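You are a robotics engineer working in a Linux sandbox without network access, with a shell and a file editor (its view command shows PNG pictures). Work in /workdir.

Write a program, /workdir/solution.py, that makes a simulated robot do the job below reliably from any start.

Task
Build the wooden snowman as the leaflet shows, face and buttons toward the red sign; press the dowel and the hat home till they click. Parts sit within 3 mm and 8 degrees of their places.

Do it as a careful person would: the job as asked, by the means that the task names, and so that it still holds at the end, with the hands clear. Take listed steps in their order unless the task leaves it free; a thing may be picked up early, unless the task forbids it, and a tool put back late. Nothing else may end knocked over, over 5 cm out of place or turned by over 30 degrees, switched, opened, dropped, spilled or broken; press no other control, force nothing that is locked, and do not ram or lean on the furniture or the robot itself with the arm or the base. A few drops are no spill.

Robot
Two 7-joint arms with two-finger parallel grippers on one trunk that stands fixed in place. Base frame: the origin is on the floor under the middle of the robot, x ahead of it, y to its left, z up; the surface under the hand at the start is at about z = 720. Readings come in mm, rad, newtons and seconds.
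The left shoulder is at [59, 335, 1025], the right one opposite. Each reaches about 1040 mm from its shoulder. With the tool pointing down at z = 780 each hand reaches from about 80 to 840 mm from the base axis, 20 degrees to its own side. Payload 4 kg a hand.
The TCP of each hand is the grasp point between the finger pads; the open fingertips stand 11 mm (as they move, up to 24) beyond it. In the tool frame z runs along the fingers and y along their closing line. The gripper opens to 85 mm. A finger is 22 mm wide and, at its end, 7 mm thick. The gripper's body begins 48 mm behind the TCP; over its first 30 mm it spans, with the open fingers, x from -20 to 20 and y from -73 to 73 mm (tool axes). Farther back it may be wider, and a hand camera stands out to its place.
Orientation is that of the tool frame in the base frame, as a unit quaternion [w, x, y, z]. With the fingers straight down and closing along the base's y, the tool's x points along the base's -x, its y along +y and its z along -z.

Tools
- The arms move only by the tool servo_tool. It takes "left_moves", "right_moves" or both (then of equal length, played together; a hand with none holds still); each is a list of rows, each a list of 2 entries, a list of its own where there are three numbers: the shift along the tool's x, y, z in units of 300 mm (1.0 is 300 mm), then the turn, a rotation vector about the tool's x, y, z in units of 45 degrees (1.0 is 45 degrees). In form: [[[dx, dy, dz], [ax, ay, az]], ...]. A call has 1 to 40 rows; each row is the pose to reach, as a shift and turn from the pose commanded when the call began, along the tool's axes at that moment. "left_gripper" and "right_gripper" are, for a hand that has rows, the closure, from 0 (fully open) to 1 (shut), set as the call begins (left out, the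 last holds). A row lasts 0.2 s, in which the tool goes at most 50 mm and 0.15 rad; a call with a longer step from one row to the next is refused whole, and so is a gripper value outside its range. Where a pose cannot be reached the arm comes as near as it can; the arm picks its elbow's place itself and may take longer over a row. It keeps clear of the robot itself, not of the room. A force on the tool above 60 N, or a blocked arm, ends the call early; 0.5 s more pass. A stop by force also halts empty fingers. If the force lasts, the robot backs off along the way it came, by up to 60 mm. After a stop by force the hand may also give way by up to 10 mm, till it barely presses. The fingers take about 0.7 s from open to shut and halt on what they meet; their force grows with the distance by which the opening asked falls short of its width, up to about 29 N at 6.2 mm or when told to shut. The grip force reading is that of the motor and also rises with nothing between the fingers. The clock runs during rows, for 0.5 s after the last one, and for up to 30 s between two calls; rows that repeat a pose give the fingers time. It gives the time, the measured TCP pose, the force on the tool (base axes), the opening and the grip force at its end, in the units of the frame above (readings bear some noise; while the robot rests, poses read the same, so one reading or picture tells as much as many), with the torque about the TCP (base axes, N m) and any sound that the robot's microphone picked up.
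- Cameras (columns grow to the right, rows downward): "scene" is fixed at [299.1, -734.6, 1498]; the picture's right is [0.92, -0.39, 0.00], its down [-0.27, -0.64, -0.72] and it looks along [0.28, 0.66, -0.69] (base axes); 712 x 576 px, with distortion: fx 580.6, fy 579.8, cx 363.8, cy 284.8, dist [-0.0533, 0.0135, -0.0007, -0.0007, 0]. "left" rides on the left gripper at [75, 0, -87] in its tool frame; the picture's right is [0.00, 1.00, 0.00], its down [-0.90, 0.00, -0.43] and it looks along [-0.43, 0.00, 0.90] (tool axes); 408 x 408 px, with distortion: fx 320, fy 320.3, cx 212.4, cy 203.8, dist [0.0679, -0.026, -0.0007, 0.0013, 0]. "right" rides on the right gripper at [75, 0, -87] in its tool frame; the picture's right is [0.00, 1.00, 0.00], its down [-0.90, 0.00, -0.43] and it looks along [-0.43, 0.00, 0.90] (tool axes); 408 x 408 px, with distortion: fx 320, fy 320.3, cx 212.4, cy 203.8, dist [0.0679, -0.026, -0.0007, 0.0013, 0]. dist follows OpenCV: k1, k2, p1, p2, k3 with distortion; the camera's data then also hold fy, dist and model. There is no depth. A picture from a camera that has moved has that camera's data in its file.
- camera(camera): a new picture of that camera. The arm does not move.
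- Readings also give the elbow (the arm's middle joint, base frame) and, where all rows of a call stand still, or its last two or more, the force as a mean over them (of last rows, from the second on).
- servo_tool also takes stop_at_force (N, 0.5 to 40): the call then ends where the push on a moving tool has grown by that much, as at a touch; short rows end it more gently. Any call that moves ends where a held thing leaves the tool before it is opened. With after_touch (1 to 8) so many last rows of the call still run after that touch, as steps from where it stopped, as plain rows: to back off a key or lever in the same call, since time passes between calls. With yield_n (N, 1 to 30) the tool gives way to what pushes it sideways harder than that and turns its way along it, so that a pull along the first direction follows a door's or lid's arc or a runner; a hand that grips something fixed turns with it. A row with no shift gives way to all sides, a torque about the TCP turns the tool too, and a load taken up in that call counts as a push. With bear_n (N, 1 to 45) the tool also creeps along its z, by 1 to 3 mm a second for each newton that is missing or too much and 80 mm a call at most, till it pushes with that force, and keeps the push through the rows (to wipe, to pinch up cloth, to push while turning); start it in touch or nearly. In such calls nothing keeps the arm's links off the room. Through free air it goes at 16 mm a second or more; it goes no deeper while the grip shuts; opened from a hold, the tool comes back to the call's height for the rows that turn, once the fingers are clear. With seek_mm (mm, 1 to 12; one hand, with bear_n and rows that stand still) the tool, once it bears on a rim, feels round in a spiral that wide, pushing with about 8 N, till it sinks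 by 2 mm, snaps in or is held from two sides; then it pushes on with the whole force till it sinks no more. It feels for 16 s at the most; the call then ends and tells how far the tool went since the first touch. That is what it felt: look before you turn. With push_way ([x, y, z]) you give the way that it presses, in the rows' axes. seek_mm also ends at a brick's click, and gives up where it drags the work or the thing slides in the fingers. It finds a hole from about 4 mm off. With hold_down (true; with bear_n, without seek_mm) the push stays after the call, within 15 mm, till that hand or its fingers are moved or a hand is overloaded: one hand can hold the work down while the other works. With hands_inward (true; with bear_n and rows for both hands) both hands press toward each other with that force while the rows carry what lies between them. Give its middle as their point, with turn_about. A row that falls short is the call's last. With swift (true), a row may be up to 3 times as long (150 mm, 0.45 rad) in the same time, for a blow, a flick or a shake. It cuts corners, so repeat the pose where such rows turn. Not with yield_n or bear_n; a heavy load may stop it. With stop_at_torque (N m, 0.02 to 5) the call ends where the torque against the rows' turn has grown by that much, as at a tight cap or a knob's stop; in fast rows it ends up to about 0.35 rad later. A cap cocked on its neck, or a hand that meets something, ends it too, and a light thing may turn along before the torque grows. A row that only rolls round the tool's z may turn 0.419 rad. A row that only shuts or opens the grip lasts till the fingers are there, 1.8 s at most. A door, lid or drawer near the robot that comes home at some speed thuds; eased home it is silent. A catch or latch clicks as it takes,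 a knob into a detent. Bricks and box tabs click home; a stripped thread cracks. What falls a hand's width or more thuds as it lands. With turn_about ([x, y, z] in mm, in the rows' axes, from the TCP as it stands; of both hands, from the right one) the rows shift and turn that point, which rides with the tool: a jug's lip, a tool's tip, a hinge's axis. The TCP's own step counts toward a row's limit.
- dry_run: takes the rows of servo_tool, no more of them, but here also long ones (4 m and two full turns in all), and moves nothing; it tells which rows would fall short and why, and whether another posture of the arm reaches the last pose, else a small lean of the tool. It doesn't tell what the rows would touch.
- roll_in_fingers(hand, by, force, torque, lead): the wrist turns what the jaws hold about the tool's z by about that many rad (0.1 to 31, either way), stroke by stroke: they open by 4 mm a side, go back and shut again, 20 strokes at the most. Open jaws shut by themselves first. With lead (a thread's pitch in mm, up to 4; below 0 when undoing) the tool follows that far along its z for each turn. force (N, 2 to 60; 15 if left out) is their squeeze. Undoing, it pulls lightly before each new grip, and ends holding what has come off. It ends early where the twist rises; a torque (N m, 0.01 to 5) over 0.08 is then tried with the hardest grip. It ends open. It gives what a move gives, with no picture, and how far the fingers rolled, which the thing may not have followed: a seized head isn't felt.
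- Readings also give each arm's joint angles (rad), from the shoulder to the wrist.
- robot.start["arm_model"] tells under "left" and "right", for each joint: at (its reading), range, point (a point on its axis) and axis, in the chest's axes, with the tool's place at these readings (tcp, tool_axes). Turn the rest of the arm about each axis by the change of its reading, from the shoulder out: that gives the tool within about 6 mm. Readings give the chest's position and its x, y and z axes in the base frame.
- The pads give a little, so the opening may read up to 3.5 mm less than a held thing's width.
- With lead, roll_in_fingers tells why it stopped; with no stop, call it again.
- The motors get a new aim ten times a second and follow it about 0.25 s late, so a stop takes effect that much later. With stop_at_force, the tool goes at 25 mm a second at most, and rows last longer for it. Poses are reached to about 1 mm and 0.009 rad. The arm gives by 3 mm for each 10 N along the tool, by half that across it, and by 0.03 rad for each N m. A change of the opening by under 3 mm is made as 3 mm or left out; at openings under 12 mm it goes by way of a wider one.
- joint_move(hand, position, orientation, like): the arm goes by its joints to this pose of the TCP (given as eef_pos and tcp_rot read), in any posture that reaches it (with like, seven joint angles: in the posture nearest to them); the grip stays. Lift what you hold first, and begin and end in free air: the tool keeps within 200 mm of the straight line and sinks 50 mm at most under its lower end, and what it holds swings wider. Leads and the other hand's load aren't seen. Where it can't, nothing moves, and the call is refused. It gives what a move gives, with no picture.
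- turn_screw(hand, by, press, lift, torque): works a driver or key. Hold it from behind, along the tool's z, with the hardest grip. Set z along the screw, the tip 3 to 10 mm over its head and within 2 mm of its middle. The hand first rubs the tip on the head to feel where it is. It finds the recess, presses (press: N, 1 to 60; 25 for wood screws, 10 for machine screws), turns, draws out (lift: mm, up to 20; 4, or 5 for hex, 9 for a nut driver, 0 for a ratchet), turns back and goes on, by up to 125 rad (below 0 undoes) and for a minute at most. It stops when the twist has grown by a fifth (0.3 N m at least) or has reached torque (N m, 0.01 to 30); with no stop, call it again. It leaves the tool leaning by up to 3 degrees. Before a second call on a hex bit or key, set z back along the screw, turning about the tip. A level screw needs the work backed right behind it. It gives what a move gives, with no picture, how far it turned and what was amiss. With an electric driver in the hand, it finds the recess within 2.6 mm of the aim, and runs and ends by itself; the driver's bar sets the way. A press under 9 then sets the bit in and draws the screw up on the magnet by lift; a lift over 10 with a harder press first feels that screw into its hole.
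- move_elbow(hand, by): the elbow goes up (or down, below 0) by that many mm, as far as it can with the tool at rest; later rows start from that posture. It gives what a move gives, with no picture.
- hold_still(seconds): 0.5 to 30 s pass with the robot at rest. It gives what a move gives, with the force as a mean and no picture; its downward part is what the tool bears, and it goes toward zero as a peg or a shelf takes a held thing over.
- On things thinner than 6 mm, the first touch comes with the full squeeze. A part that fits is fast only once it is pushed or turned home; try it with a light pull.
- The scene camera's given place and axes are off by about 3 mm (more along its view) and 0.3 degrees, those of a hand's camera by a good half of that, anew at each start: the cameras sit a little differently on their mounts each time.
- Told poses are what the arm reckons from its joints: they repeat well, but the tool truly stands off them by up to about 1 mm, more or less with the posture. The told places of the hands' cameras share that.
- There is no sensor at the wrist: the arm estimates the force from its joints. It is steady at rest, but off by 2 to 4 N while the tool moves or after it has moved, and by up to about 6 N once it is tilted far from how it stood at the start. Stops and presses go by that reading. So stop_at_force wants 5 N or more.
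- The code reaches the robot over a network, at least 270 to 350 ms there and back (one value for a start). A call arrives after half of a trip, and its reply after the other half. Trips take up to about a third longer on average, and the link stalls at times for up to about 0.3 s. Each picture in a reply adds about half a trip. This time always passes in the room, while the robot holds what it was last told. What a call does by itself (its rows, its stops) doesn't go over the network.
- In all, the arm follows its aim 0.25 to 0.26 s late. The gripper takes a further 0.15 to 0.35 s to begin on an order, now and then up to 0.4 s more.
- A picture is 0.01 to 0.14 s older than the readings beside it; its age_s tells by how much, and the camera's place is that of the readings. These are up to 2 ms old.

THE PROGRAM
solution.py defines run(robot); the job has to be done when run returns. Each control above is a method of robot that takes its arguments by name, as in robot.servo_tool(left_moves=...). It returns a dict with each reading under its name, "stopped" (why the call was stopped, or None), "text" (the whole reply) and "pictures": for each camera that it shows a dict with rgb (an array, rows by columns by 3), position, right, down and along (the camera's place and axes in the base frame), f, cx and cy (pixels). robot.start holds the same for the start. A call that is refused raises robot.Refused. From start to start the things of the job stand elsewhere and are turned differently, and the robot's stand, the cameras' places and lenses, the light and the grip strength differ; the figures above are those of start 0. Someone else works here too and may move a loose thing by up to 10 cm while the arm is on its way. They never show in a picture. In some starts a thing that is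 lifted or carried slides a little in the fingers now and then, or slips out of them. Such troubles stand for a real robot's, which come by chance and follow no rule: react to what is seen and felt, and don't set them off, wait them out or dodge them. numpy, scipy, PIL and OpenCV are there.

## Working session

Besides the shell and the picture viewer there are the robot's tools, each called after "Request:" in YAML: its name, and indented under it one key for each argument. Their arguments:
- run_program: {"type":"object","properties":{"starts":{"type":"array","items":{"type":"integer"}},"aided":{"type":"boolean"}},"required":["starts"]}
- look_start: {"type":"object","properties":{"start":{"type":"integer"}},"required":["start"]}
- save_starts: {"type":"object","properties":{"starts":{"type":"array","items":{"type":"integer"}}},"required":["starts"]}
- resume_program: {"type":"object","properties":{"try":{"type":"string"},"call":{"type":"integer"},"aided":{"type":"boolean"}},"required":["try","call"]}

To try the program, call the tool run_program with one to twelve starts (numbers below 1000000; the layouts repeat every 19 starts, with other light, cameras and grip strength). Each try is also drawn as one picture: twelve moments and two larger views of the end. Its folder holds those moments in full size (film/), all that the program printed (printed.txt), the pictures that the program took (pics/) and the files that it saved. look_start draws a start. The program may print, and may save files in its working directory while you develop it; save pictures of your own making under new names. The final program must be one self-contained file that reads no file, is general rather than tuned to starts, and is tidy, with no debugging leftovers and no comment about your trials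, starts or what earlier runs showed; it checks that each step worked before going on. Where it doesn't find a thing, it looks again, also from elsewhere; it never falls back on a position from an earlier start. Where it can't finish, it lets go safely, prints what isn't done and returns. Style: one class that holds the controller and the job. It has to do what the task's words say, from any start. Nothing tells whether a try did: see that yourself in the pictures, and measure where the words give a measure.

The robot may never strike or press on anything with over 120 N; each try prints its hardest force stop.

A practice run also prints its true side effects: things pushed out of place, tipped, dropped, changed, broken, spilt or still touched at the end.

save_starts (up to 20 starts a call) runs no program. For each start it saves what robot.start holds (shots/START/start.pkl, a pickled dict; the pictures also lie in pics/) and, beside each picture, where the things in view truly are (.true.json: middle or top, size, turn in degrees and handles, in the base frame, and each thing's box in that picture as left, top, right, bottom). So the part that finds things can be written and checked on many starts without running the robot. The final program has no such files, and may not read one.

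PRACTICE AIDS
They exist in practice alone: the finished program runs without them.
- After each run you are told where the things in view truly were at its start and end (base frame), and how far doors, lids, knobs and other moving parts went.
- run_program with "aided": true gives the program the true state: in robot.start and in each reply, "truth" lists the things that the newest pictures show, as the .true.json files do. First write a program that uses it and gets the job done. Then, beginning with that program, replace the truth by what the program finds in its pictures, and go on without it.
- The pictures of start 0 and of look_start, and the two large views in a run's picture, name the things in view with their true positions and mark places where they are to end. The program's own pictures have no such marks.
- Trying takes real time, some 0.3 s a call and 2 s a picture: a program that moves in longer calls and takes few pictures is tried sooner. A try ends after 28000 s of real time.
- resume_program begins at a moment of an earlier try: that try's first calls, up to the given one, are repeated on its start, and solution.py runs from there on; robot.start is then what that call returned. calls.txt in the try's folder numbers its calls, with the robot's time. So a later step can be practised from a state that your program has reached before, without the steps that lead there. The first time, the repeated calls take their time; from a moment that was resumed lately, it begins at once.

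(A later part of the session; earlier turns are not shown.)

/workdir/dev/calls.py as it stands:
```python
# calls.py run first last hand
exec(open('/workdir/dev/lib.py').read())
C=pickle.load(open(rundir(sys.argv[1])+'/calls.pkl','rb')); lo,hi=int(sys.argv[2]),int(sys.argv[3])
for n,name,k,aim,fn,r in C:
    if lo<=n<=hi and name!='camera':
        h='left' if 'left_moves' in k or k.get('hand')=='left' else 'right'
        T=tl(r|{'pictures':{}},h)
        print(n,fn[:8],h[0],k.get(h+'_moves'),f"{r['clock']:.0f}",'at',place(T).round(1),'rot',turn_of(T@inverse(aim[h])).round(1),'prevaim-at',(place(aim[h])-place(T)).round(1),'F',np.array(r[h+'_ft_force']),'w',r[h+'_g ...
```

```bash
cd /workdir && sed -n 255,305p src/g_job.py; cat dev/build.sh; cat dev/hook.py; cat dev/x2.py dev/x6.py dev/x7.py; cat dev/rep.py; cat dev/sum.sh dev/tr.sh
```

```text
            elif name == host and name != 'stand':
                self.where[name] = seen
            elif share > 0.6:
                self.set_stand(seen)
        return True

    def sight(self, hand, attitude=pose()):
        """Measures the held part and what it goes onto or into; if need be from elsewhere, or after a search."""
        load = self.held[hand]
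        for attempt, least in enumerate((0.78, 0.72, 0.66, 0.6)):
            if attempt == 2:
                self.go(hand, moved(load.taken_at, Z * 120))
                self.find_stand()
            self.hover(hand, self.seat(load.name) @ attitude, attempt % 2)
            view = self.picture(hand)
            if self.see_load(hand, view) <= 0.45 and load.name in STACKED:
                raise RuntimeError(f'cannot see how the {load.name} sits in the fingers')
            view = covered(view, solids_of(PARTS[load.name], view.tool @ load.grip), 4)
            if self.see_host(HOSTS[load.name], view, least):
                return
        raise RuntimeError(f'cannot see the {HOSTS[load.name]}')

    def insert(self, hand, target):
        """Brings the held part onto the dowel or into the stand, trying around the place seen if it meets the rim."""
        load = self.held[hand]
        name, attitude = load.name, inverse(self.seat(load.name)) @ target
        tight = name in PRESSED
        for ahead, aside in ((0, 0), (1.3, 0), (-1.3, 0), (0, 1.3), (0, -1.3), (2.6, 0), (-2.6, 0), (0, 0)):
            self.sight(hand, attitude)
            target, way = self.seat(name) @ attitude, self.way_in(name)
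            home = target @ inverse(load.grip)
            across = home[:3, 1]
            entry = moved(home, self.way_out(name, target) + aside * across + ahead * np.cross(across, way))
            lead = place(inverse(home) @ moved(target, way * PARTS[name].half))
            self.move(hand, moved(entry, -way * 3), step=12)
            self.push(hand, moved(entry, way * 16), way, 8 if tight else 4, lead)
            if PARTS[name].soft and (self.see_load(hand, self.picture(hand)) < 0.6
                                     or (self.tool(hand) @ load.grip)[2, 2] < 0.97):
                self.move(hand, moved(entry, -way * 15), step=6)
                raise RuntimeError(f'the {name} has tipped in the fingers')
            self.trace_push(name, 6 - self.depth(name, self.tool(hand) @ load.grip))
            if self.depth(name, self.tool(hand) @ load.grip) > 3:
                if tight:
                    self.push(hand, moved(home, way * 2), way, 16)
                else:
                    self.move(hand, moved(home, -way * min(7, (place(home) - place(entry)) @ way - 16)), step=6)
                    self.push(hand, home, way, 3, step=4)
                self.trace_push(name, -self.depth(name, self.tool(hand) @ load.grip))
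                if self.depth(name, self.tool(hand) @ load.grip) > 7:
                    return
            self.move(hand, entry, step=6)
#!/bin/bash
# build.sh            -> final program ; build.sh X.py -> dev program
cd /workdir
if [ -z "$1" ]; then cat src/*.py | grep -v "^ *self\.trace" > solution.py; else cat $(ls src/*.py | grep -v z_run) dev/hook.py "$@" > solution.py; fi
python -c "import ast;ast.parse(open('solution.py').read())" && wc -l solution.py


# ================= DEV HOOK =================
import pickle, time, traceback, sys
np.set_printoptions(suppress=True, linewidth=200, precision=2)
class Spy:
    def __init__(s, robot):
        s._r = robot; s.start = robot.start; s.Refused = robot.Refused; s.n = 0; s.truth = robot.start.get('truth'); s.pic = None; s.calls = []
    def __getattr__(s, name):
        f = getattr(s._r, name)
        def g(**k):
            s.n += 1
            try: r = f(**k)
            except s.Refused as e:
                print('   REFUSED', name, str(e)[:200]); raise
            if 'truth' in r and name == 'camera': s.truth = r['truth']
            if name == 'camera': s.pic = r['pictures'][k['camera']]
            else:
                extra = [l for l in r['text'].split('\n') if 'short' in l or not l.startswith(('left', 'right', 'chest', 'clock', 'stopped', 'truth'))]
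                if extra or r['stopped']: BUILDER[0].say('   CALL', name, r['stopped'], [e[:200] for e in extra])
            s.calls.append((s.n, name, {a: (len(b) if a.endswith('moves') else b) for a, b in k.items()}, BUILDER[0].aim.copy(), sys._getframe(3).f_code.co_name, {a: b for a, b in r.items() if a not in ('pictures', 'text', 'truth')}))
            return r
        return g
TRUE={'large ball':'large ball','buttoned ball':'buttoned ball','scarf':'felt scarf','head':'snowman head','brim':'hat brim','nose':'carrot nose','dowel':'long dowel','crown':'hat crown','stand':'log stand','left twig':'twig arm','right twig':'twig arm'}
class Dev(SnowmanBuilder):
    def __init__(s, robot):
        s.log = []; s.tag = ''; s.out = open('trace.txt', 'w'); s.states = {}
        super().__init__(robot)
    def say(s, *a):
        print(f"[{s.robot.n} {s.readings['clock']:.0f}s]", *a, file=s.out, flush=True)
    def picture(s, hand):
        v = super().picture(hand)
        f = sys._getframe(1); tag = s.tag or (f.f_back if f.f_code.co_name == 'look' else f).f_code.co_name
        s.log.append(dict(tag=tag, n=s.robot.n, hand=hand, pic=s.robot.pic, tool=v.tool, mount=s.mount[hand], opening=s.opening(hand), gains=s.gains[hand], truth=s.robot.truth, where=dict(s.where), built=list(s.built), held={h: l and dict(vars(l)) for h, l in s.held.items()}, joints=s.joints(hand), fits=[]))
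        v.log = s.log[-1]
        return v
    def true(s, name):
        return [t for t in (s.robot.truth or []) if name in t['name']]
    def trace(s, name, frame, share, lead, views, model=None):
        views[-1].log['fits'].append((name, frame, share, vars(model) if model else None))
        T = sorted(s.true(TRUE[name]), key=lambda t: norm(np.array(t['centre']) - place(frame)))
        tr = ''
        if T:
            t = T[0]; c = np.array(t['centre'], float) - (Z * 7 if name == 'stand' else 0)
            yaw = bearing(frame[:3, 2]) if name in PLUGGED else bearing(frame[:3, 0]) + 90
            tr = f"err {(place(frame) - c).round(1)} yaw {wrapped(yaw - t['yaw']):.1f} truetilt {t['tilt']}"
        s.say(sys._getframe(1).f_code.co_name, name, views[-1].hand[0], len(views), place(frame).round(1), f"az {bearing(frame[:3, 0]):.1f} tilt {math.degrees(math.acos(np.clip(frame[2, 2], -1, 1))):.1f} share {share:.2f} lead {lead:.1f}", tr)
    def trace_push(s, name, short):
        s.say('  pushed', name, f'short {short:.1f} clicks {s.clicks}')
    def trace_plan(s, name, p):
        d = lambda T: f"az {bearing(T[:3, 2]):.0f} tilt {math.degrees(math.acos(np.clip(-T[2, 2], -1, 1))):.0f} camaz {bearing(T[:3, 0]):.0f}"
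        s.say('PLAN', name, p.hand, f'cost {p.cost:.0f}', 'pick', d(s.where[name] @ inverse(p.grip)), 'put', d(p.target @ inverse(p.grip)), place(p.target).round(), f'yaw {bearing(p.target[:3, 0]):.0f}', 'grip', place(p.grip).round(1))
    def do_step(s, name):
        s.states[name + "'" * sum(k.rstrip("'") == name for k in s.states)] = (s.robot.n, pickle.dumps({k: v for k, v in vars(s).items() if k not in ('robot', 'log', 'out', 'states', 'tag')}))
        s.say('=== STEP', name)
        ok = super().do_step(name)
        s.say('=== DONE' if ok else '=== FAILED', name)
        s.dump()
        return ok
    @contextlib.contextmanager
    def attempt(s, what):
        with super().attempt(what):
            try: yield
            except RuntimeError: raise
            except LookupError as e:
                if type(e) is not LookupError: s.say('>> BUG', traceback.format_exc())
                else: s.say('   at', [f.name for f in traceback.extract_tb(e.__traceback__)][1:])
                raise
            except Exception:
                s.say('>> BUG', traceback.format_exc()); raise
    def dump(s):
        s.states['end'] = (s.robot.n, pickle.dumps({k: v for k, v in vars(s).items() if k not in ('robot', 'log', 'out', 'states', 'tag')}))
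        pickle.dump(s.log, open('log.pkl', 'wb')); pickle.dump(s.robot.calls, open('calls.pkl', 'wb')); pickle.dump(s.states, open('states.pkl', 'wb'))
_print = print
def print(*a, **k):
    _print(*a, **k)
    if 'file' not in k and BUILDER: BUILDER[0].say('>>', *a)
BUILDER = []
def make(robot, state=None):
    if state is None: b = Dev(Spy(robot))
    else:
        import base64
        b = Dev.__new__(Dev); b.robot = Spy(robot); b.log = []; b.tag = ''; b.out = open('trace.txt', 'w'); b.states = {}
        vars(b).update(pickle.loads(base64.b64decode(state)))
        b.built = set(b.built); vars(b).setdefault('tried', []); vars(b).setdefault('prodded', set()); vars(b).__setitem__('handled', b.handled if isinstance(vars(b).get('handled'), list) else ['x']); [vars(p).setdefault('wide_from', -p.half) for p, _ in b.rests.values()]
    BUILDER[:] = [b]
    return b
TRIES = 7
def run(robot):
    b = make(robot)
    try:
        b.build()
    finally:
        b.dump()
TRIES = 6
def run(robot):
    b = make(robot, STATE)
    try:
        print(list(itertools.dropwhile(b.do_step, [n for n in STEPS if n not in b.built])) or b.review((*FACING, 'crown', *PLUGGED)))
    finally:
        b.dump()
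TRIES = 4
def run(robot):
    b = make(robot, STATE)
    try:
        print(b.review((*FACING, 'crown', *PLUGGED)))
    finally:
        b.dump()
def rep(f,*pairs):
    f='/workdir/src/'+f if '/' not in f else f
    s=open(f).read()
    for a,b in pairs:
        assert s.count(a)==1,(f,a,s.count(a))
        s=s.replace(a,b)
    open(f,'w').write(s)
#!/bin/bash
# sum.sh run : troubles, plans per step and pushes for each start
for d in /workdir/runs/$(printf %03d $1)_start*; do s=${d##*start}; echo "== $s (layout $((s%19)))  $(tail -1 $d/trace.txt | cut -c1-60)"
/workdir/dev/tr.sh $1 $s | grep "pushed" | awk '{printf "%s:%s ", substr($4,1,2), $(NF-2)}'; echo
/workdir/dev/tr.sh $1 $s | grep "PLAN" | awk '{printf "%s ", substr($4,1,4)}'; echo
/workdir/dev/tr.sh $1 $s | grep ">>\|thud\|stopped" | grep -v "snowman is built" | cut -c1-120; done
#!/bin/bash
# tr.sh run start [from-step]
f=$(ls -d /workdir/runs/$(printf %03d $1)_start$2)/trace.txt
if [ -n "$3" ]; then sed -n "/=== STEP $3/,\$p" $f; else cat $f; fi | sed 's/  */ /g; s/\[ /[/g; s/ \]/]/g; s/ lead \(0.0\|inf\)//; s/truetilt/tt/; s/share /s/; s/CALL servo_tool//; s/; the commanded.*//' | cut -c1-150
```

```bash
cd /workdir; ls runs | tail -30; nproc; free -g
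```

```text
042_start35
042_start37
042_start38
043_start25
044_start25
045_start25
046_start39
046_start40
046_start41
046_start42
046_start43
046_start44
046_start45
046_start46
046_start47
046_start48
046_start49
046_start50
047_start51
047_start52
047_start53
047_start54
047_start55
047_start56
047_start57
047_start65
047_start66
047_start68
047_start72
047_start73
2
               total        used        free      shared  buff/cache   available
Mem:               3           0           0           0           2           3
Swap:              0           0           0
```

```bash
cd /workdir && grep -h "heard" runs/04[67]_start*/trace.txt | sed 's/.*CALL//' | sort | uniq -c; echo; dev/tr.sh 46 47 crown | head -30; echo; dev/tr.sh 47 56 crown | head -60
```

```text
      2  servo_tool None ['heard: pop']
     49  servo_tool None ['heard: snap']
      1  servo_tool stopped in row 11 (left hand): the held thing left the tool; the commanded pose is now the measured one ['heard: thud']
      1  servo_tool stopped in row 12 (right hand): the held thing left the tool; the commanded pose is now the measured one ['heard: thud']
      1  servo_tool stopped in row 9 (right hand): the held thing left the tool; the commanded pose is now the measured one ['heard: thud']

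[344 744s] === STEP crown
[346 748s] inspect crown r 1 [639.3 -430.4 739.1] az -0.1 tilt 2.3 s0.92 err [0.3 0.6 0.1] yaw 62.9 tt 0
[348 753s] inspect crown r 2 [638.3 -431.9 740.8] az -0.2 tilt 3.0 s0.91 err [-0.7 -0.9 1.8] yaw 62.8 tt 0
[348 753s] PLAN crown right cost 23 pick az 163 tilt 0 camaz 150 put az 91 tilt 0 camaz 91 [593. -68. 888.] yaw -59 grip [-0. -0. 12.]
[352 766s] take crown r 1 [638. -431.8 739.] az -0.3 tilt 0.0 s1.00 err [-1. -0.8 0.] yaw 62.7 tt 0
[359 778s] see_load crown r 1 [570.4 -81.1 934.3] az -59.0 tilt 0.9 s1.00 err [-0.6 -2.1 0.3] yaw 62.0 tt 0
[359 778s] see_host stand r 1 [594.2 -66.3 736.] az -179.0 tilt 0.0 s1.00 err [0.2 -0.3 0.] yaw 1.0 tt 0
[359 778s] see_host dowel r 1 [593.4 -66.6 810.] az 0.6 tilt 0.3 s1.00 err [-0.6 -0.6 -0.] yaw 60.6 tt 0
[368 791s] pushed crown short -0.1 clicks 1
[375 799s]  None ['heard: snap']
[376 800s]  None ['heard: pop']
[376 802s] pushed crown short -10.9 clicks 2
[383 815s] inspect crown r 1 [594. -65.9 891.] az -60.1 tilt 3.9 s0.84 err [-1. -1.9 1.] yaw 61.9 tt 0
[385 820s] inspect crown r 2 [594.5 -65.6 890.4] az -60.6 tilt 0.6 s0.91 err [-0.5 -1.6 0.4] yaw 61.4 tt 0
[385 820s] === DONE crown
[385 820s] === STEP nose
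[387 823s] inspect nose l 1 [536.2 205.3 742.5] az -77.2 tilt 89.9 s1.00 err [1.2 0.3 0.5] yaw -0.0 tt 0
[389 826s] inspect nose l 2 [536. 205.3 742.3] az -4.3 tilt 89.4 s0.96 err [1. 0.3 0.3] yaw -0.1 tt 0
[389 826s] PLAN nose right cost 69 pick az -0 tilt 45 camaz 180 put az -0 tilt 45 camaz 180 [500. 80. 731.] yaw 0 grip [12.1 0. 17.3]
[393 838s] take nose r 1 [535.8 203.4 742.] az -0.2 tilt 90.0 s1.00 err [0.8 -1.6 -0.] yaw -0.2 tt 0
[400 848s] see_load nose r 1 [499.9 79.4 756.7] az -164.1 tilt 90.1 s1.00 err [0.9 -1.6 0.7] yaw -0.4 tt 0
[412 867s] inspect nose l 1 [500.1 81.9 731.7] az -174.4 tilt 90.8 s0.99 err [1.1 -0.1 0.7] yaw 0.4 tt 0
[414 870s] inspect nose l 2 [500.2 81.9 731.6] az 163.3 tilt 90.3 s0.99 err [1.2 -0.1 0.6] yaw 0.2 tt 0
[414 870s] PLAN nose left cost 32 pick az 0 tilt 5 camaz -180 put az -87 tilt 60 camaz -178 [566. -66. 854.] yaw 87 grip [-8.8 0. 21.9]
[420 887s] take nose l 1 [499.9 82. 731.5] az -179.8 tilt 90.0 s0.96 err [0.9 -0. 0.5] yaw 0.2 tt 0
[429 909s] see_load nose l 1 [589.3 -37.6 884.3] az 93.2 tilt 90.0 s0.97 err [0.3 0.4 -0.7] yaw 0.3 tt 62
[429 909s] see_host stand l 1 [593.1 -64.3 735.9] az -180.0 tilt 0.0 s1.00 err [-0.9 0.7 -0.1] yaw 0.0 tt 0
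[429 909s] see_host head l 1 [593.8 -63.9 854.] az 179.7 tilt 0.3 s0.88 err [-1.2 1.1 -0.] yaw -0.3 tt 0
[433 921s] see_load nose r 1 [543.2 -62.6 854.5] az 163.1 tilt 90.6 s0.97 err [0.2 1.4 0.5] yaw 0.9 tt 62
[433 921s] watch head r 1 [595.3 -63.9 853.8] az 179.7 tilt 0.4 s0.83 err [0.3 1.1 -0.2] yaw -0.3 tt 0

[303 567s] === STEP crown
[305 571s] inspect crown r 1 [676.7 -495.8 738.8] az 0.4 tilt 1.7 s0.94 err [-0.3 0.2 -0.2] yaw 120.4 tt 0
[308 580s] inspect crown r 2 [675.9 -496.8 739.8] az -1.3 tilt 2.1 s0.90 err [-1.1 -0.8 0.8] yaw 118.7 tt 0
[308 580s] PLAN crown right cost 23 pick az 44 tilt 0 camaz 44 put az -105 tilt 0 camaz -105 [643. -116. 888.] yaw -150 grip [-0. -0. 12.]
[311 586s] take crown r 1 [675.4 -496.3 739.] az -1.3 tilt 0.0 s0.96 err [-1.6 -0.3 0.] yaw 118.7 tt 0
[318 599s] see_load crown r 1 [628.7 -109.6 928.] az -149.8 tilt 3.9 s1.00 err [-1.3 -6.6 7.] yaw 125.2 tt 11
[318 599s] see_host stand r 1 [643.4 -115.6 736.] az -179.8 tilt 0.0 s1.00 err [-0.6 -0.6 0.] yaw 0.2 tt 0
[318 599s] see_host dowel r 1 [643.8 -116.2 810.] az 0.5 tilt 0.5 s0.96 err [-0.2 -1.2 -0.] yaw 0.5 tt 0
[326 610s] pushed crown short 11.6 clicks 1
[329 612s] see_load crown r 1 [606.7 -103.9 913.9] az -149.6 tilt 1.8 s0.82 err [-1.3 -5.9 6.9] yaw 125.4 tt 17
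[329 612s] see_host stand r 1 [643.3 -115.6 736.] az -179.8 tilt 0.0 s1.00 err [-0.7 -0.6 0.] yaw 0.2 tt 0
[329 612s] see_host dowel r 1 [641.9 -116.9 810.] az 0.0 tilt 0.1 s0.97 err [-1.1 -0.9 0.] yaw 0.0 tt 1
[337 623s] pushed crown short 10.6 clicks 1
[340 626s] see_load crown r 1 [605.2 -105.3 911.9] az -149.8 tilt 1.5 s0.78 err [-1.8 -6.3 7.9] yaw 126.2 tt 16
[340 626s] see_host stand r 1 [643.4 -115.7 736.] az -179.8 tilt 0.0 s1.00 err [-0.6 -0.7 0.] yaw 0.2 tt 0
[340 626s] see_host dowel r 1 [642.4 -116.5 810.] az -0.0 tilt 0.7 s0.97 err [-0.6 -0.5 -0.] yaw -0.0 tt 1
[348 636s] pushed crown short 10.8 clicks 1
[351 639s] see_load crown r 1 [616.9 -105.8 931.1] az -149.6 tilt 1.0 s0.76 err [-2.1 -6.8 7.1] yaw 126.4 tt 15
[351 639s] see_host stand r 1 [643.2 -115.8 736.] az -179.8 tilt 0.0 s1.00 err [-0.8 -0.8 -0.] yaw 0.2 tt 0
[351 639s] see_host dowel r 1 [640.8 -117.5 810.] az -0.0 tilt 0.8 s1.00 err [-1.2 -1.5 -0.] yaw -0.0 tt 2
[359 649s] pushed crown short 11.4 clicks 1
[362 652s] see_load crown r 1 [663.8 -117.7 930.9] az -149.4 tilt 0.4 s0.82 err [-1.2 -5.7 6.9] yaw 126.6 tt 14
[362 652s] see_host stand r 1 [643.6 -116. 736.] az -179.8 tilt 0.0 s0.99 err [-0.4 -1. 0.] yaw 0.2 tt 0
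[362 652s] see_host dowel r 1 [641.4 -116.9 810.] az -0.0 tilt 1.5 s1.00 err [-0.6 -0.9 -0.] yaw -0.0 tt 2
[370 662s] pushed crown short 10.7 clicks 1
[373 665s] see_load crown r 1 [663.3 -118.1 930.2] az -149.7 tilt 0.4 s0.83 err [-1.7 -5.1 6.2] yaw 126.3 tt 15
[373 665s] see_host stand r 1 [643.5 -115.9 736.] az -179.8 tilt 0.0 s0.99 err [-0.5 -0.9 0.] yaw 0.2 tt 0
[373 665s] see_host dowel r 1 [641.8 -117.9 810.] az -0.0 tilt 1.6 s1.00 err [-0.2 -0.9 -0.] yaw -0.0 tt 2
[383 678s] pushed crown short 6.7 clicks 1
[386 681s] see_load crown r 1 [663.3 -118.5 930.8] az -149.2 tilt 0.6 s0.71 err [-1.7 -5.5 6.8] yaw 126.8 tt 14
[386 681s] see_host stand r 1 [643.5 -116.1 736.] az -179.8 tilt 0.0 s0.97 err [-0.5 -0.1 0.] yaw 0.2 tt 0
[386 681s] see_host dowel r 1 [641.3 -118.1 810.] az -0.0 tilt 1.8 s1.00 err [-0.7 -1.1 -0.] yaw -0.0 tt 2
[394 691s] pushed crown short 10.3 clicks 1
[397 694s] see_load crown r 1 [662.6 -107.6 910.8] az -149.9 tilt 1.4 s0.87 err [-2.4 -5.6 5.8] yaw 127.1 tt 14
[397 694s] see_host stand r 1 [643.3 -116.4 736.] az -179.8 tilt 0.0 s1.00 err [-0.7 -0.4 0.] yaw 0.2 tt 0
[397 694s] see_host dowel r 1 [641.3 -118.8 810.] az -0.0 tilt 2.0 s0.97 err [-0.7 -0.8 -0.] yaw -0.0 tt 2
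[405 704s] pushed crown short 10.0 clicks 1
[406 706s] >> crown: the crown does not go in
[408 710s] see_load crown r 1 [538.4 23.8 759.8] az -120.3 tilt 2.6 s0.92 err [-0.6 -2.2 1.8] yaw 126.7 tt 15
[420 735s] inspect crown l 1 [540.1 20.2 744.2] az 0.0 tilt 0.0 s0.00 err [-5.9 59.2 5.2] yaw -115.0 tt 0
[424 742s] inspect crown r 1 [640.2 -115.6 889.] az -179.9 tilt 9.1 s0.69 err [94.2 -76.6 150.] yaw 65.1 tt 0
[426 747s] inspect crown r 2 [643.4 -118.6 888.1] az -175.9 tilt 6.9 s0.65 err [97.4 -79.6 149.1] yaw 69.1 tt 0
[433 758s] pushed crown short -0.3 clicks 1
[441 774s] inspect crown r 1 [635.7 -118.1 889.8] az -179.3 tilt 10.4 s0.51 err [89.7 -79.1 150.8] yaw 65.7 tt 0
[443 779s] inspect crown r 2 [643.7 -120. 889.8] az -178.6 tilt 4.9 s0.56 err [97.7 -81. 150.8] yaw 66.4 tt 0
[447 785s] inspect crown r 1 [634.5 -117.3 889.8] az -179.5 tilt 7.7 s0.51 err [88.5 -78.3 150.8] yaw 65.5 tt 0
[449 791s] inspect crown r 2 [643. -119.4 887.9] az 179.1 tilt 6.3 s0.58 err [97. -80.4 148.9] yaw 64.1 tt 0
[459 815s] inspect crown r 1 [545.2 -38.8 738.6] az -0.2 tilt 3.2 s0.95 err [-0.8 0.2 -0.4] yaw -115.2 tt 0
[462 822s] inspect crown r 2 [545.2 -40.3 739.9] az 0.6 tilt 2.4 s0.90 err [-0.8 -1.3 0.9] yaw -114.4 tt 0
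[462 822s] PLAN crown right cost 23 pick az -148 tilt 0 camaz 31 put az -90 tilt 0 camaz -90 [643. -117. 888.] yaw -120 grip [-0. 0. 12.]
[467 839s] take crown r 1 [545. -39.6 739.] az 0.7 tilt 0.0 s0.96 err [-1. -0.6 0.] yaw -114.3 tt 0
[474 852s] see_load crown r 1 [614.3 -108.7 933.6] az -119.8 tilt 0.6 s1.00 err [-0.7 1.3 0.6] yaw -111.8 tt 0
[474 852s] see_host stand r 1 [643. -115.8 736.] az 179.9 tilt 0.0 s1.00 err [-1. 0.2 0.] yaw -0.1 tt 0
[474 852s] see_host dowel r 1 [641.9 -116.6 809.9] az -0.3 tilt 2.1 s1.00 err [-0.1 0.4 -0.1] yaw -0.3 tt 2
[483 864s] pushed crown short -0.3 clicks 1
[490 871s]  None ['heard: snap']
[491 872s]  None ['heard: pop']
[491 874s] pushed crown short -11.1 clicks 2
[501 898s] inspect crown r 1 [643.8 -117. 889.4] az -117.5 tilt 1.3 s1.00 err [-0.2 -1. -0.6] yaw -108.5 tt 0
[503 902s] inspect crown r 2 [643.1 -117.2 890.] az -117.8 tilt 2.9 s0.81 err [-0.9 -1.2 -0.] yaw -108.8 tt 0
```

```bash
cd /workdir && dev/sum.sh 47
```

```text
== 51 (layout 13)  [607 1272s] >> The snowman is built.
do:-0.1 do:-9.3 do:-2.2 la:0.1 la:-141.4 bu:-0.6 bu:-96.0 sc:-0.4 sc:-57.8 he:-0.1 he:-49.8 br:-1.5 br:-17.7 cr:-0.9 cr:-11.7 cr:2.3 no:-6.9 no:-13.1 no:65.6 cr:1.3 le:-7.5 le:-14.3 cr:2.5 ri:-6.6 ri:-15.8 tw:-1.3 
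dowe larg butt scar head brim crow nose nose left righ 
== 52 (layout 14)  [705 1500s] >> The snowman is built.
do:6.8 do:0.7 do:-8.6 do:-1.7 la:-0.7 la:-140.0 bu:-0.1 bu:-96.1 sc:-0.0 sc:-59.0 he:-0.6 he:-49.7 br:0.0 br:-18.0 cr:0.1 cr:-11.7 cr:2.4 no:-6.9 no:-13.4 no:65.6 cr:1.7 le:-6.4 le:-14.4 cr:2.4 ri:-7.3 ri:-15.8 tw:-1.1 
dowe larg butt scar head brim crow crow nose nose left righ scar 
[202 400s]  stopped in row 2 (left hand): the held thing left the tool
[328 652s]  stopped in row 4 (right hand): the held thing left the tool
[328 654s] >> crown: the crown slipped out of the fingers
[627 1283s]  stopped in row 2 (right hand): the held thing left the tool
== 53 (layout 15)  [742 1584s] >> The snowman is built.
do:1.2 do:-8.8 do:-2.5 la:0.0 la:-141.9 bu:-1.0 bu:-96.4 sc:1.1 sc:-57.3 he:-0.1 he:-49.9 br:-0.6 br:-18.1 cr:-0.8 cr:-12.4 cr:1.9 no:-7.0 no:-12.7 no:65.5 cr:2.5 le:-7.1 le:-15.5 cr:2.5 ri:-7.5 ri:-14.7 tw:-2.6 
dowe larg butt scar head head brim crow nose nose left righ righ scar 
[552 1100s]  stopped in row 4 (right hand): the held thing left the tool
[552 1101s] >> right twig: the right twig slipped out of the fingers
[666 1381s]  stopped in row 2 (left hand): the held thing left the tool
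== 54 (layout 16)  [683 1437s] >> The snowman is built.
do:-0.5 do:-8.6 do:-2.6 la:-0.6 la:-141.8 bu:-0.7 bu:-96.4 sc:-1.0 sc:-58.9 he:-0.7 he:-50.1 br:-0.5 br:-17.6 cr:-0.6 cr:-12.0 cr:1.9 no:-7.0 no:-12.5 no:65.5 cr:1.6 le:-6.3 le:-14.6 cr:1.4 ri:-1.8 ri:-6.6 ri:-15.5 tw:-1.9 cr:2.1 
dowe larg butt scar head brim crow nose nose left righ butt 
[186 380s]  stopped in row 2 (right hand): the held thing left the tool
[514 1034s] >> REFUSED joint_move it found no way there; nothing moved
== 55 (layout 17)  [736 1560s] >> The snowman is built.
do:0.5 do:-9.3 do:-0.7 la:-0.6 la:-142.0 bu:-0.7 bu:-95.7 sc:-0.1 sc:-58.2 he:-0.8 he:-50.0 br:3.3 br:4.0 br:-0.5 br:-18.0 cr:-0.7 cr:-11.8 cr:2.5 cr:2.2 cr:2.3 no:-6.4 no:-12.9 no:65.7 cr:1.5 le:-6.6 le:-14.6 cr:2.1 ri:-7.0 ri:-16.3 tw:-1.7 
dowe larg butt scar scar head brim crow nose nose left righ butt 
[115 230s] >> REFUSED joint_move it found no way there; nothing moved
[117 232s] >> REFUSED joint_move it found no way there; nothing moved
[206 409s]  stopped in row 5 (left hand): the held thing left the tool
== 56 (layout 18)  [777 1480s] >> The snowman is built.
do:-1.1 do:-9.1 do:-3.0 la:-0.2 la:-142.3 bu:-0.2 bu:-96.1 sc:-0.0 sc:-57.7 he:-0.5 he:-50.6 br:-0.7 br:-17.5 cr:11.6 cr:10.6 cr:10.8 cr:11.4 cr:10.7 cr:6.7 cr:10.3 cr:10.0 cr:-0.3 cr:-0.3 cr:-11.1 cr:0.9 no:-7.1 no:-13.2 no:65.5 cr:0.5 le:-6.5 le:-14.9 cr:0.9 ri:-6.5 ri:-16.4 tw:-1.7 
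dowe larg butt scar head brim crow crow nose nose left righ 
[406 706s] >> crown: the crown does not go in
[684 1255s] >> REFUSED joint_move it found no way there; nothing moved
== 57 (layout 0)  [773 1675s] >> The snowman is built.
do:0.5 do:-8.8 do:-2.7 la:-0.2 la:-141.8 bu:-0.2 bu:-95.9 sc:-1.0 sc:-58.3 he:-0.5 he:-49.9 br:-0.4 br:-17.8 cr:5.5 cr:5.2 cr:-0.2 cr:-13.1 cr:1.1 no:-7.1 no:-13.5 no:65.6 cr:1.5 le:-6.7 le:-14.6 cr:1.2 ri:-6.7 ri:-15.6 tw:-1.9 
dowe larg butt scar head brim crow nose nose left righ head scar head 
[619 1252s] >> REFUSED joint_move it found no way there; nothing moved
[627 1275s] >> REFUSED joint_move it found no way there; nothing moved
[676 1416s]  stopped in row 1 (right hand): the held thing left the tool
== 65 (layout 8)  [726 1561s] >> The snowman is built.
do:-0.5 do:-8.8 do:-2.6 la:-0.2 la:-142.2 bu:-0.9 bu:-96.1 sc:0.7 sc:-57.8 he:-0.2 he:-49.8 br:-0.2 br:-17.8 cr:-0.2 cr:-11.9 cr:0.9 no:-6.2 no:-12.2 no:65.5 cr:1.7 le:-6.6 le:-15.5 le:-15.9 cr:1.2 ri:-6.4 ri:-15.4 tw:-1.9 
dowe larg butt scar head brim crow nose nose left butt left righ head 
== 66 (layout 9)  [750 1537s] >> The snowman is built.
do:0.8 do:-8.8 do:-3.3 la:-0.3 la:-141.4 bu:-0.5 bu:-95.6 sc:0.3 sc:-57.5 he:-0.4 he:-49.9 br:-0.4 br:-17.7 cr:-0.8 cr:-12.2 cr:1.5 no:-6.3 no:-9.8 no:65.6 cr:1.7 le:-6.8 le:-15.0 cr:1.8 ri:-6.6 ri:-15.8 tw:-1.6 
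dowe larg larg larg butt butt butt scar head brim crow nose nose left righ 
[114 219s]  stopped in row 4 (left hand): the held thing left the tool
[114 222s] >> large ball: the large ball slipped out of the fingers
[148 302s] >> REFUSED joint_move it found no way there; nothing moved
[150 304s] >> REFUSED joint_move it found no way there; nothing moved
[152 306s] >> REFUSED joint_move it found no way there; nothing moved
[154 308s] >> REFUSED joint_move it found no way there; nothing moved
[156 310s] >> REFUSED joint_move it found no way there; nothing moved
[158 312s] >> REFUSED joint_move it found no way there; nothing moved
[160 314s] >> REFUSED joint_move it found no way there; nothing moved
[162 316s] >> REFUSED joint_move it found no way there; nothing moved
[162 316s] >> large ball: there is no free way to the snowman with the large ball
[226 443s]  stopped in row 6 (right hand): the held thing left the tool
[226 445s] >> buttoned ball: the buttoned ball slipped out of the fingers
== 68 (layout 11)  [702 1429s] >> The snowman is built.
do:0.3 do:-9.5 do:-2.2 la:-0.7 la:-141.6 bu:-0.6 bu:-96.2 sc:0.1 sc:-57.8 he:-0.0 he:-50.3 br:0.3 br:-17.8 cr:-0.5 cr:-11.7 cr:1.5 no:-7.6 no:-9.6 no:65.7 cr:1.3 le:-6.2 le:-14.9 cr:1.5 ri:-7.1 ri:-15.7 tw:-1.5 
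dowe larg butt scar scar head head brim crow nose nose left righ 
[194 388s] >> scarf: the fingers missed the scarf
[340 669s] >> REFUSED joint_move it found no way there; nothing moved
== 72 (layout 15)  [733 1575s] >> The snowman is built.
do:0.3 do:-9.6 do:-3.2 la:-0.1 la:-141.6 bu:0.1 bu:-96.2 sc:0.8 sc:-57.2 he:-0.6 he:-49.8 br:3.3 br:4.4 br:-0.1 br:-17.9 cr:-1.2 cr:-11.9 cr:1.3 no:-6.8 no:-13.3 no:65.6 cr:1.3 le:-6.1 le:-15.7 cr:1.4 ri:-6.9 ri:-15.6 tw:-2.2 
dowe larg larg larg butt scar head head brim crow nose nose left righ 
[113 233s]  stopped in row 12 (right hand): the held thing left the tool
[114 238s] >> large ball: the large ball slipped out of the fingers
[149 317s]  stopped in row 9 (right hand): the held thing left the tool
[149 320s] >> large ball: the large ball slipped out of the fingers
[181 389s] >> REFUSED joint_move it found no way there; nothing moved
== 73 (layout 16)  [603 1237s] >> The snowman is built.
do:1.0 do:-8.5 do:-3.8 la:0.3 la:-142.2 bu:-0.5 bu:-96.4 sc:1.2 sc:-57.2 he:-0.5 he:-49.9 br:0.3 br:-17.9 cr:-0.7 cr:-11.9 cr:1.6 no:-6.8 no:-11.9 no:65.5 cr:1.6 le:-7.3 le:-14.5 cr:1.7 ri:-6.9 ri:-15.8 tw:-1.0 
dowe larg butt scar head brim crow nose nose left righ 
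```

```bash
cd /workdir && cat dev/nosed.py; python dev/nosed.py 47:52 47:57 47:53 47:54 | cut -c1-400; dev/tr.sh 47 52 | tail -42
```

```text
exec(open('/workdir/dev/lib.py').read())
for run in sys.argv[1:]:
    L=load(run); last=None; out=[]
    for e in L:
        t={NAMES.get(x['name']):x for x in e['truth'] or []}
        if 'nose' in t and 'head' in t and t['nose']['centre'][2]>840 and e['held'][e['hand']] is None or ('nose' in t and 'head' in t and t['nose']['centre'][2]>840):
            d=round(float(norm(np.subtract(t['nose']['centre'],t['head']['centre']))))
            if d<36: out.append(f"{e['n']}{e['tag'][:2]}:{d}")
    print(run,' '.join(out))
47:52 458fi:27 461in:27 465in:27 475fi:27 477in:27 479in:27 482in:27 484in:27 488ta:27 495si:27 500wa:27 532fi:27 535in:27 537in:27 539in:27 541in:27 544ta:27 551si:27 557wa:27 589fi:27 591in:27 595in:27 603fi:27 605in:27 608in:27 611in:27 613in:27 615in:27 618in:27 623ta:27 635fi:29 637in:29 639in:29 643in:29 645in:29 647in:29 650in:29 652in:29 656in:29 658in:29 660in:29 662in:29 666in:29 670in:2
47:57 444fi:28 446in:28 450in:28 458fi:27 460in:27 462in:27 465in:27 467in:27 471ta:27 478si:27 483wa:27 512fi:28 514in:28 518in:28 520in:28 522in:28 525ta:28 532si:28 538wa:28 570fi:27 572in:27 575in:27 583fi:27 585in:27 588in:27 590in:27 594in:27 596in:27 600in:27 602in:27 606in:27 610ta:27 625fi:28 629in:28 631in:28 633in:28 636in:28 640in:28 643in:28 646in:28 650in:28 652in:28 654in:28 656in:2
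47:53 459fi:27 461in:27 465in:27 475fi:28 477in:28 479in:28 482in:28 484in:28 488ta:28 495si:27 500wa:27 533fi:27 536in:27 539in:27 541in:27 543in:27 547ta:27 555fi:27 557fi:27 559in:27 562in:27 564ov:27 568ov:27 570ov:27 572ov:27 574in:27 576in:27 582ta:27 589si:27 592wa:27 626fi:27 628in:27 632in:27 640fi:27 642in:27 646in:27 650in:27 653in:27 655in:27 658in:27 662ta:27 672fi:27 674in:27 678in:2
47:54 418fi:29 421in:29 424in:29 433fi:27 435in:27 437in:27 440in:27 442in:27 446ta:27 454si:27 459wa:27 492fi:28 494in:28 496in:28 498in:28 500in:28 503ta:28 510si:28 516wa:28 556fi:28 558in:28 561in:28 573fi:27 575in:27 578in:27 581in:27 584in:27 588ta:27 598fi:28 600in:28 602in:28 604in:28 606in:28 608in:28 612in:28 614in:28 617in:28 631fi:28 633in:28 635in:28 637in:28 639in:28 641in:28 643in:2
[650 1345s] === DONE crown
[650 1345s] === STEP nose
[652 1349s] inspect nose r 1 [617.3 -61.6 853.8] az 6.5 tilt 88.5 s0.89 err [2.3 2.4 -1.2] yaw -2.1 tt 60
[656 1365s] inspect nose r 2 [615.8 -63.7 855.] az 2.3 tilt 87.2 s0.94 err [0.8 0.3 -0.] yaw 0.3 tt 60
[656 1365s] === DONE nose
[656 1365s] === STEP left twig
[658 1367s] inspect left twig r 1 [645.5 -25.8 828.2] az -88.5 tilt 65.1 s0.91 err [-0.5 1.2 0.2] yaw 2.2 tt 25
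[660 1372s] inspect left twig r 2 [647.5 -26.2 827.5] az -88.4 tilt 65.3 s0.90 err [1.5 0.8 -0.5] yaw 0.4 tt 25
[660 1372s] === DONE left twig
[660 1372s] === STEP right twig
[662 1376s] inspect right twig r 1 [644. -101.4 828.] az 86.1 tilt 65.7 s0.90 err [1. -1.4 0.] yaw 1.1 tt 24
[666 1389s] inspect right twig r 2 [642.5 -101.1 828.6] az 87.7 tilt 66.0 s0.93 err [-0.5 -1.1 0.6] yaw 2.1 tt 24
[666 1389s] === DONE right twig
[666 1389s] === STEP buttoned ball
[670 1403s] inspect buttoned ball r 1 [643.9 -63.9 811.] az 177.4 tilt 0.4 s0.99 lead 2.1 err [-0.1 0.1 0.] yaw -0.6 tt 0
[672 1410s] inspect buttoned ball r 2 [644.1 -63.8 811.1] az 177.7 tilt 0.3 s0.96 lead 3.6 err [0.1 0.2 0.1] yaw -0.3 tt 0
[672 1410s] === DONE buttoned ball
[672 1410s] === STEP scarf
[674 1413s] inspect scarf r 1 [643.7 -63.7 833.] az 177.3 tilt 1.4 s0.92 err [-4.3 -2.7 -1.] yaw -3.7 tt 0
[677 1422s] inspect scarf r 2 [643.7 -63.4 833.1] az 177.2 tilt 0.9 s0.90 err [-4.3 -2.4 -0.9] yaw -3.8 tt 0
[677 1422s] === DONE scarf
[677 1422s] === STEP head
[679 1425s] inspect head r 1 [644.2 -62.9 853.9] az 179.4 tilt 0.7 s0.93 lead 1.7 err [0.2 0.1 -0.1] yaw -1.6 tt 0
[683 1440s] inspect head r 2 [643.9 -63.2 854.] az -179.4 tilt 0.2 s0.84 lead 4.2 err [-0.1 -0.2 0.] yaw -0.4 tt 0
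[683 1440s] === DONE head
[683 1440s] === STEP crown
[685 1442s] inspect crown r 1 [643.8 -63.4 888.7] az 29.5 tilt 0.9 s1.00 err [-0.2 -0.4 0.7] yaw 161.5 tt 1
[689 1454s] inspect crown r 2 [643.3 -63.1 889.] az 26.9 tilt 1.0 s0.96 err [-0.7 -0.1 1.] yaw 158.9 tt 1
[689 1454s] === DONE crown
[689 1454s] === STEP nose
[691 1456s] inspect nose r 1 [615.3 -60.4 853.4] az 6.8 tilt 89.2 s1.00 err [0.3 3.6 -1.6] yaw -3.9 tt 60
[693 1462s] inspect nose r 2 [615.8 -65.2 855.6] az -80.9 tilt 89.7 s0.85 err [0.8 -1.2 0.6] yaw -4.9 tt 60
[693 1462s] === DONE nose
[693 1462s] === STEP left twig
[695 1467s] inspect left twig r 1 [645.8 -26.3 828.3] az -90.1 tilt 64.7 s0.92 err [-0.2 0.7 0.3] yaw 0.7 tt 25
[699 1483s] inspect left twig r 2 [646. -26.1 828.] az -88.3 tilt 65.3 s0.92 err [0. 0.9 0.] yaw 0.3 tt 25
[699 1483s] === DONE left twig
[699 1483s] === STEP right twig
[701 1486s] inspect right twig r 1 [642.9 -101.4 828.] az 88.3 tilt 64.6 s0.95 err [-0.1 -1.4 -0.] yaw -1.5 tt 24
[704 1497s] inspect right twig r 2 [643.8 -101.9 827.8] az 88.7 tilt 64.1 s0.96 err [0.8 -1.9 -0.2] yaw -2.0 tt 24
[704 1497s] === DONE right twig
[705 1500s] >> The snowman is built.
```

```bash
cd /workdir && dev/tr.sh 47 52 | sed -n '/^\[608 /,/^\[643 /p'; python dev/calls.py 47:52 622 634; cat dev/state.py
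```

```text
[608 1236s] inspect right twig r 2 [642.9 -100.9 828.4] az 86.5 tilt 67.1 s0.88 err [-0.1 -0.9 0.4] yaw 1.6 tt 24
[608 1236s] === DONE right twig
[608 1236s] === STEP buttoned ball
[611 1246s] inspect buttoned ball r 1 [645.1 -63.8 810.9] az 177.6 tilt 0.4 s0.91 lead 2.1 err [1.1 0.2 -0.1] yaw -0.4 tt 0
[613 1251s] inspect buttoned ball r 2 [644.1 -63.8 811.3] az 177.8 tilt 0.4 s0.94 lead 3.6 err [0.1 0.2 0.3] yaw -0.2 tt 0
[613 1251s] === DONE buttoned ball
[613 1251s] === STEP scarf
[615 1256s] inspect scarf r 1 [644.1 -64. 833.3] az 169.5 tilt 3.2 s0.95 err [-4.9 -2. -0.7] yaw -1.5 tt 0
[618 1264s] inspect scarf r 2 [644.1 -63.4 833.2] az 170.1 tilt 1.0 s0.81 err [-4.9 -1.4 -0.8] yaw -0.9 tt 0
[618 1264s] PLAN scarf right cost 84 pick az -26 tilt 0 camaz 25 put az -145 tilt 0 camaz 35 [645. -63. 834.] yaw 180 grip [-33.5 -0. 22.]
[623 1278s] take scarf r 1 [643.2 -63.3 834.] az 171.2 tilt 0.0 s0.98 err [-5.8 -1.3 -0.] yaw 0.2 tt 0
[627 1283s]  stopped in row 2 (right hand): the held thing left the tool
[637 1305s] inspect scarf r 1 [643.2 -63.5 832.8] az 178.2 tilt 1.2 s0.92 err [-4.8 -2.5 -1.2] yaw -2.8 tt 0
[639 1311s] inspect scarf r 2 [643.5 -63.7 832.8] az 178.9 tilt 1.5 s0.83 err [-4.5 -2.7 -1.2] yaw -2.1 tt 0
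[639 1311s] === DONE scarf
[639 1311s] === STEP head
[643 1323s] inspect head r 1 [644.9 -62.6 853.6] az 180.0 tilt 0.5 s0.87 lead 2.4 err [0.9 0.4 -0.4] yaw -1.0 tt 0
622 take r 24 1278 at [674.7 -48.5 905.6] rot [-31.6 -41.5 147.5] prevaim-at [-38.4 -53.4  25.6] F [-0.1  0.5  1. ] w 28.8 0.1
624 take r 5 1280 at [674.3 -49.  864.8] rot [-0.2 -0.3 -0.1] prevaim-at [ 0.2 -0.3 41.2] F [-2.3  0.4  2. ] w 28.8 0.1
625 push r 2 1281 at [674.5 -48.8 859.8] rot [-0.2 -0.3 -0.1] prevaim-at [-0.4 -0.3  5.2] F [-1.6  0.   2.3] w 28.8 0.0
626 push r 2 1283 at [674.7 -48.6 855.6] rot [-0.2 -0.3 -0.1] prevaim-at [-0.7 -0.6  4.4] F [-0.6  0.8  2.2] w 28.8 0.1
627 grip r 2 1285 at [673.7 -48.8 856.1] rot [-0.2 -0.3 -0.1] prevaim-at [ 0.1 -0.5 -0.2] F [-0.3  0.5  1.7] w 24.0 2.2
628 grip r 2 1286 at [673.7 -48.8 856.2] rot [0. 0. 0.] prevaim-at [ 0.   0.  -0.1] F [0.  0.6 1.7] w 20.0 1.0
629 carry r 6 1288 at [670.3 -43.7 856.3] rot [-0.   0.   9.8] prevaim-at [ 3.4 -5.1 -0.2] F [-2.6 -0.6  0.8] w 20.0 0.6
630 draw_bac r 2 1290 at [670.4 -43.7 856.3] rot [-0.  0.  0.] prevaim-at [ 0.5 -0.2 -0.2] F [-2.7 -0.2  0.6] w 28.8 0.1
631 draw_bac r 5 1292 at [670.  -43.7 900.8] rot [-0.  0.  0.] prevaim-at [  0.9  -0.2 -44.7] F [-0.1 -0.3  1.6] w 28.8 0.2
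632 ready_fi r 4 1293 at [670.1 -43.3 951.4] rot [-0.  0.  0.] prevaim-at [  0.5  -0.5 -50.3] F [-1.3  1.   0.3] w 28.8 0.1
633 ready_fi r 2 1296 at [670.2 -43.5 950.9] rot [-0.  0.  0.] prevaim-at [ 0.2 -0.2  0.2] F [-1.4  1.1  0.3] w 85.2 0.1
634 <genexpr r 20 1301 at [610.7 -63.4 864.1] rot [-22.2  -6.7 143.7] prevaim-at [59.7 19.7 87. ] F [-1.9  1.7  0.4] w 85.2 0.1
# state.py run step -> writes dev/_state.py, prints call number
exec(open('/workdir/dev/lib.py').read())
import base64
n,blob=pickle.load(open(rundir(sys.argv[1])+'/states.pkl','rb'))[sys.argv[2]]
open('/workdir/dev/_state.py','w').write(f"STATE = {base64.b64encode(blob)!r}\n"); print(rundir(sys.argv[1]),'call',n)
```

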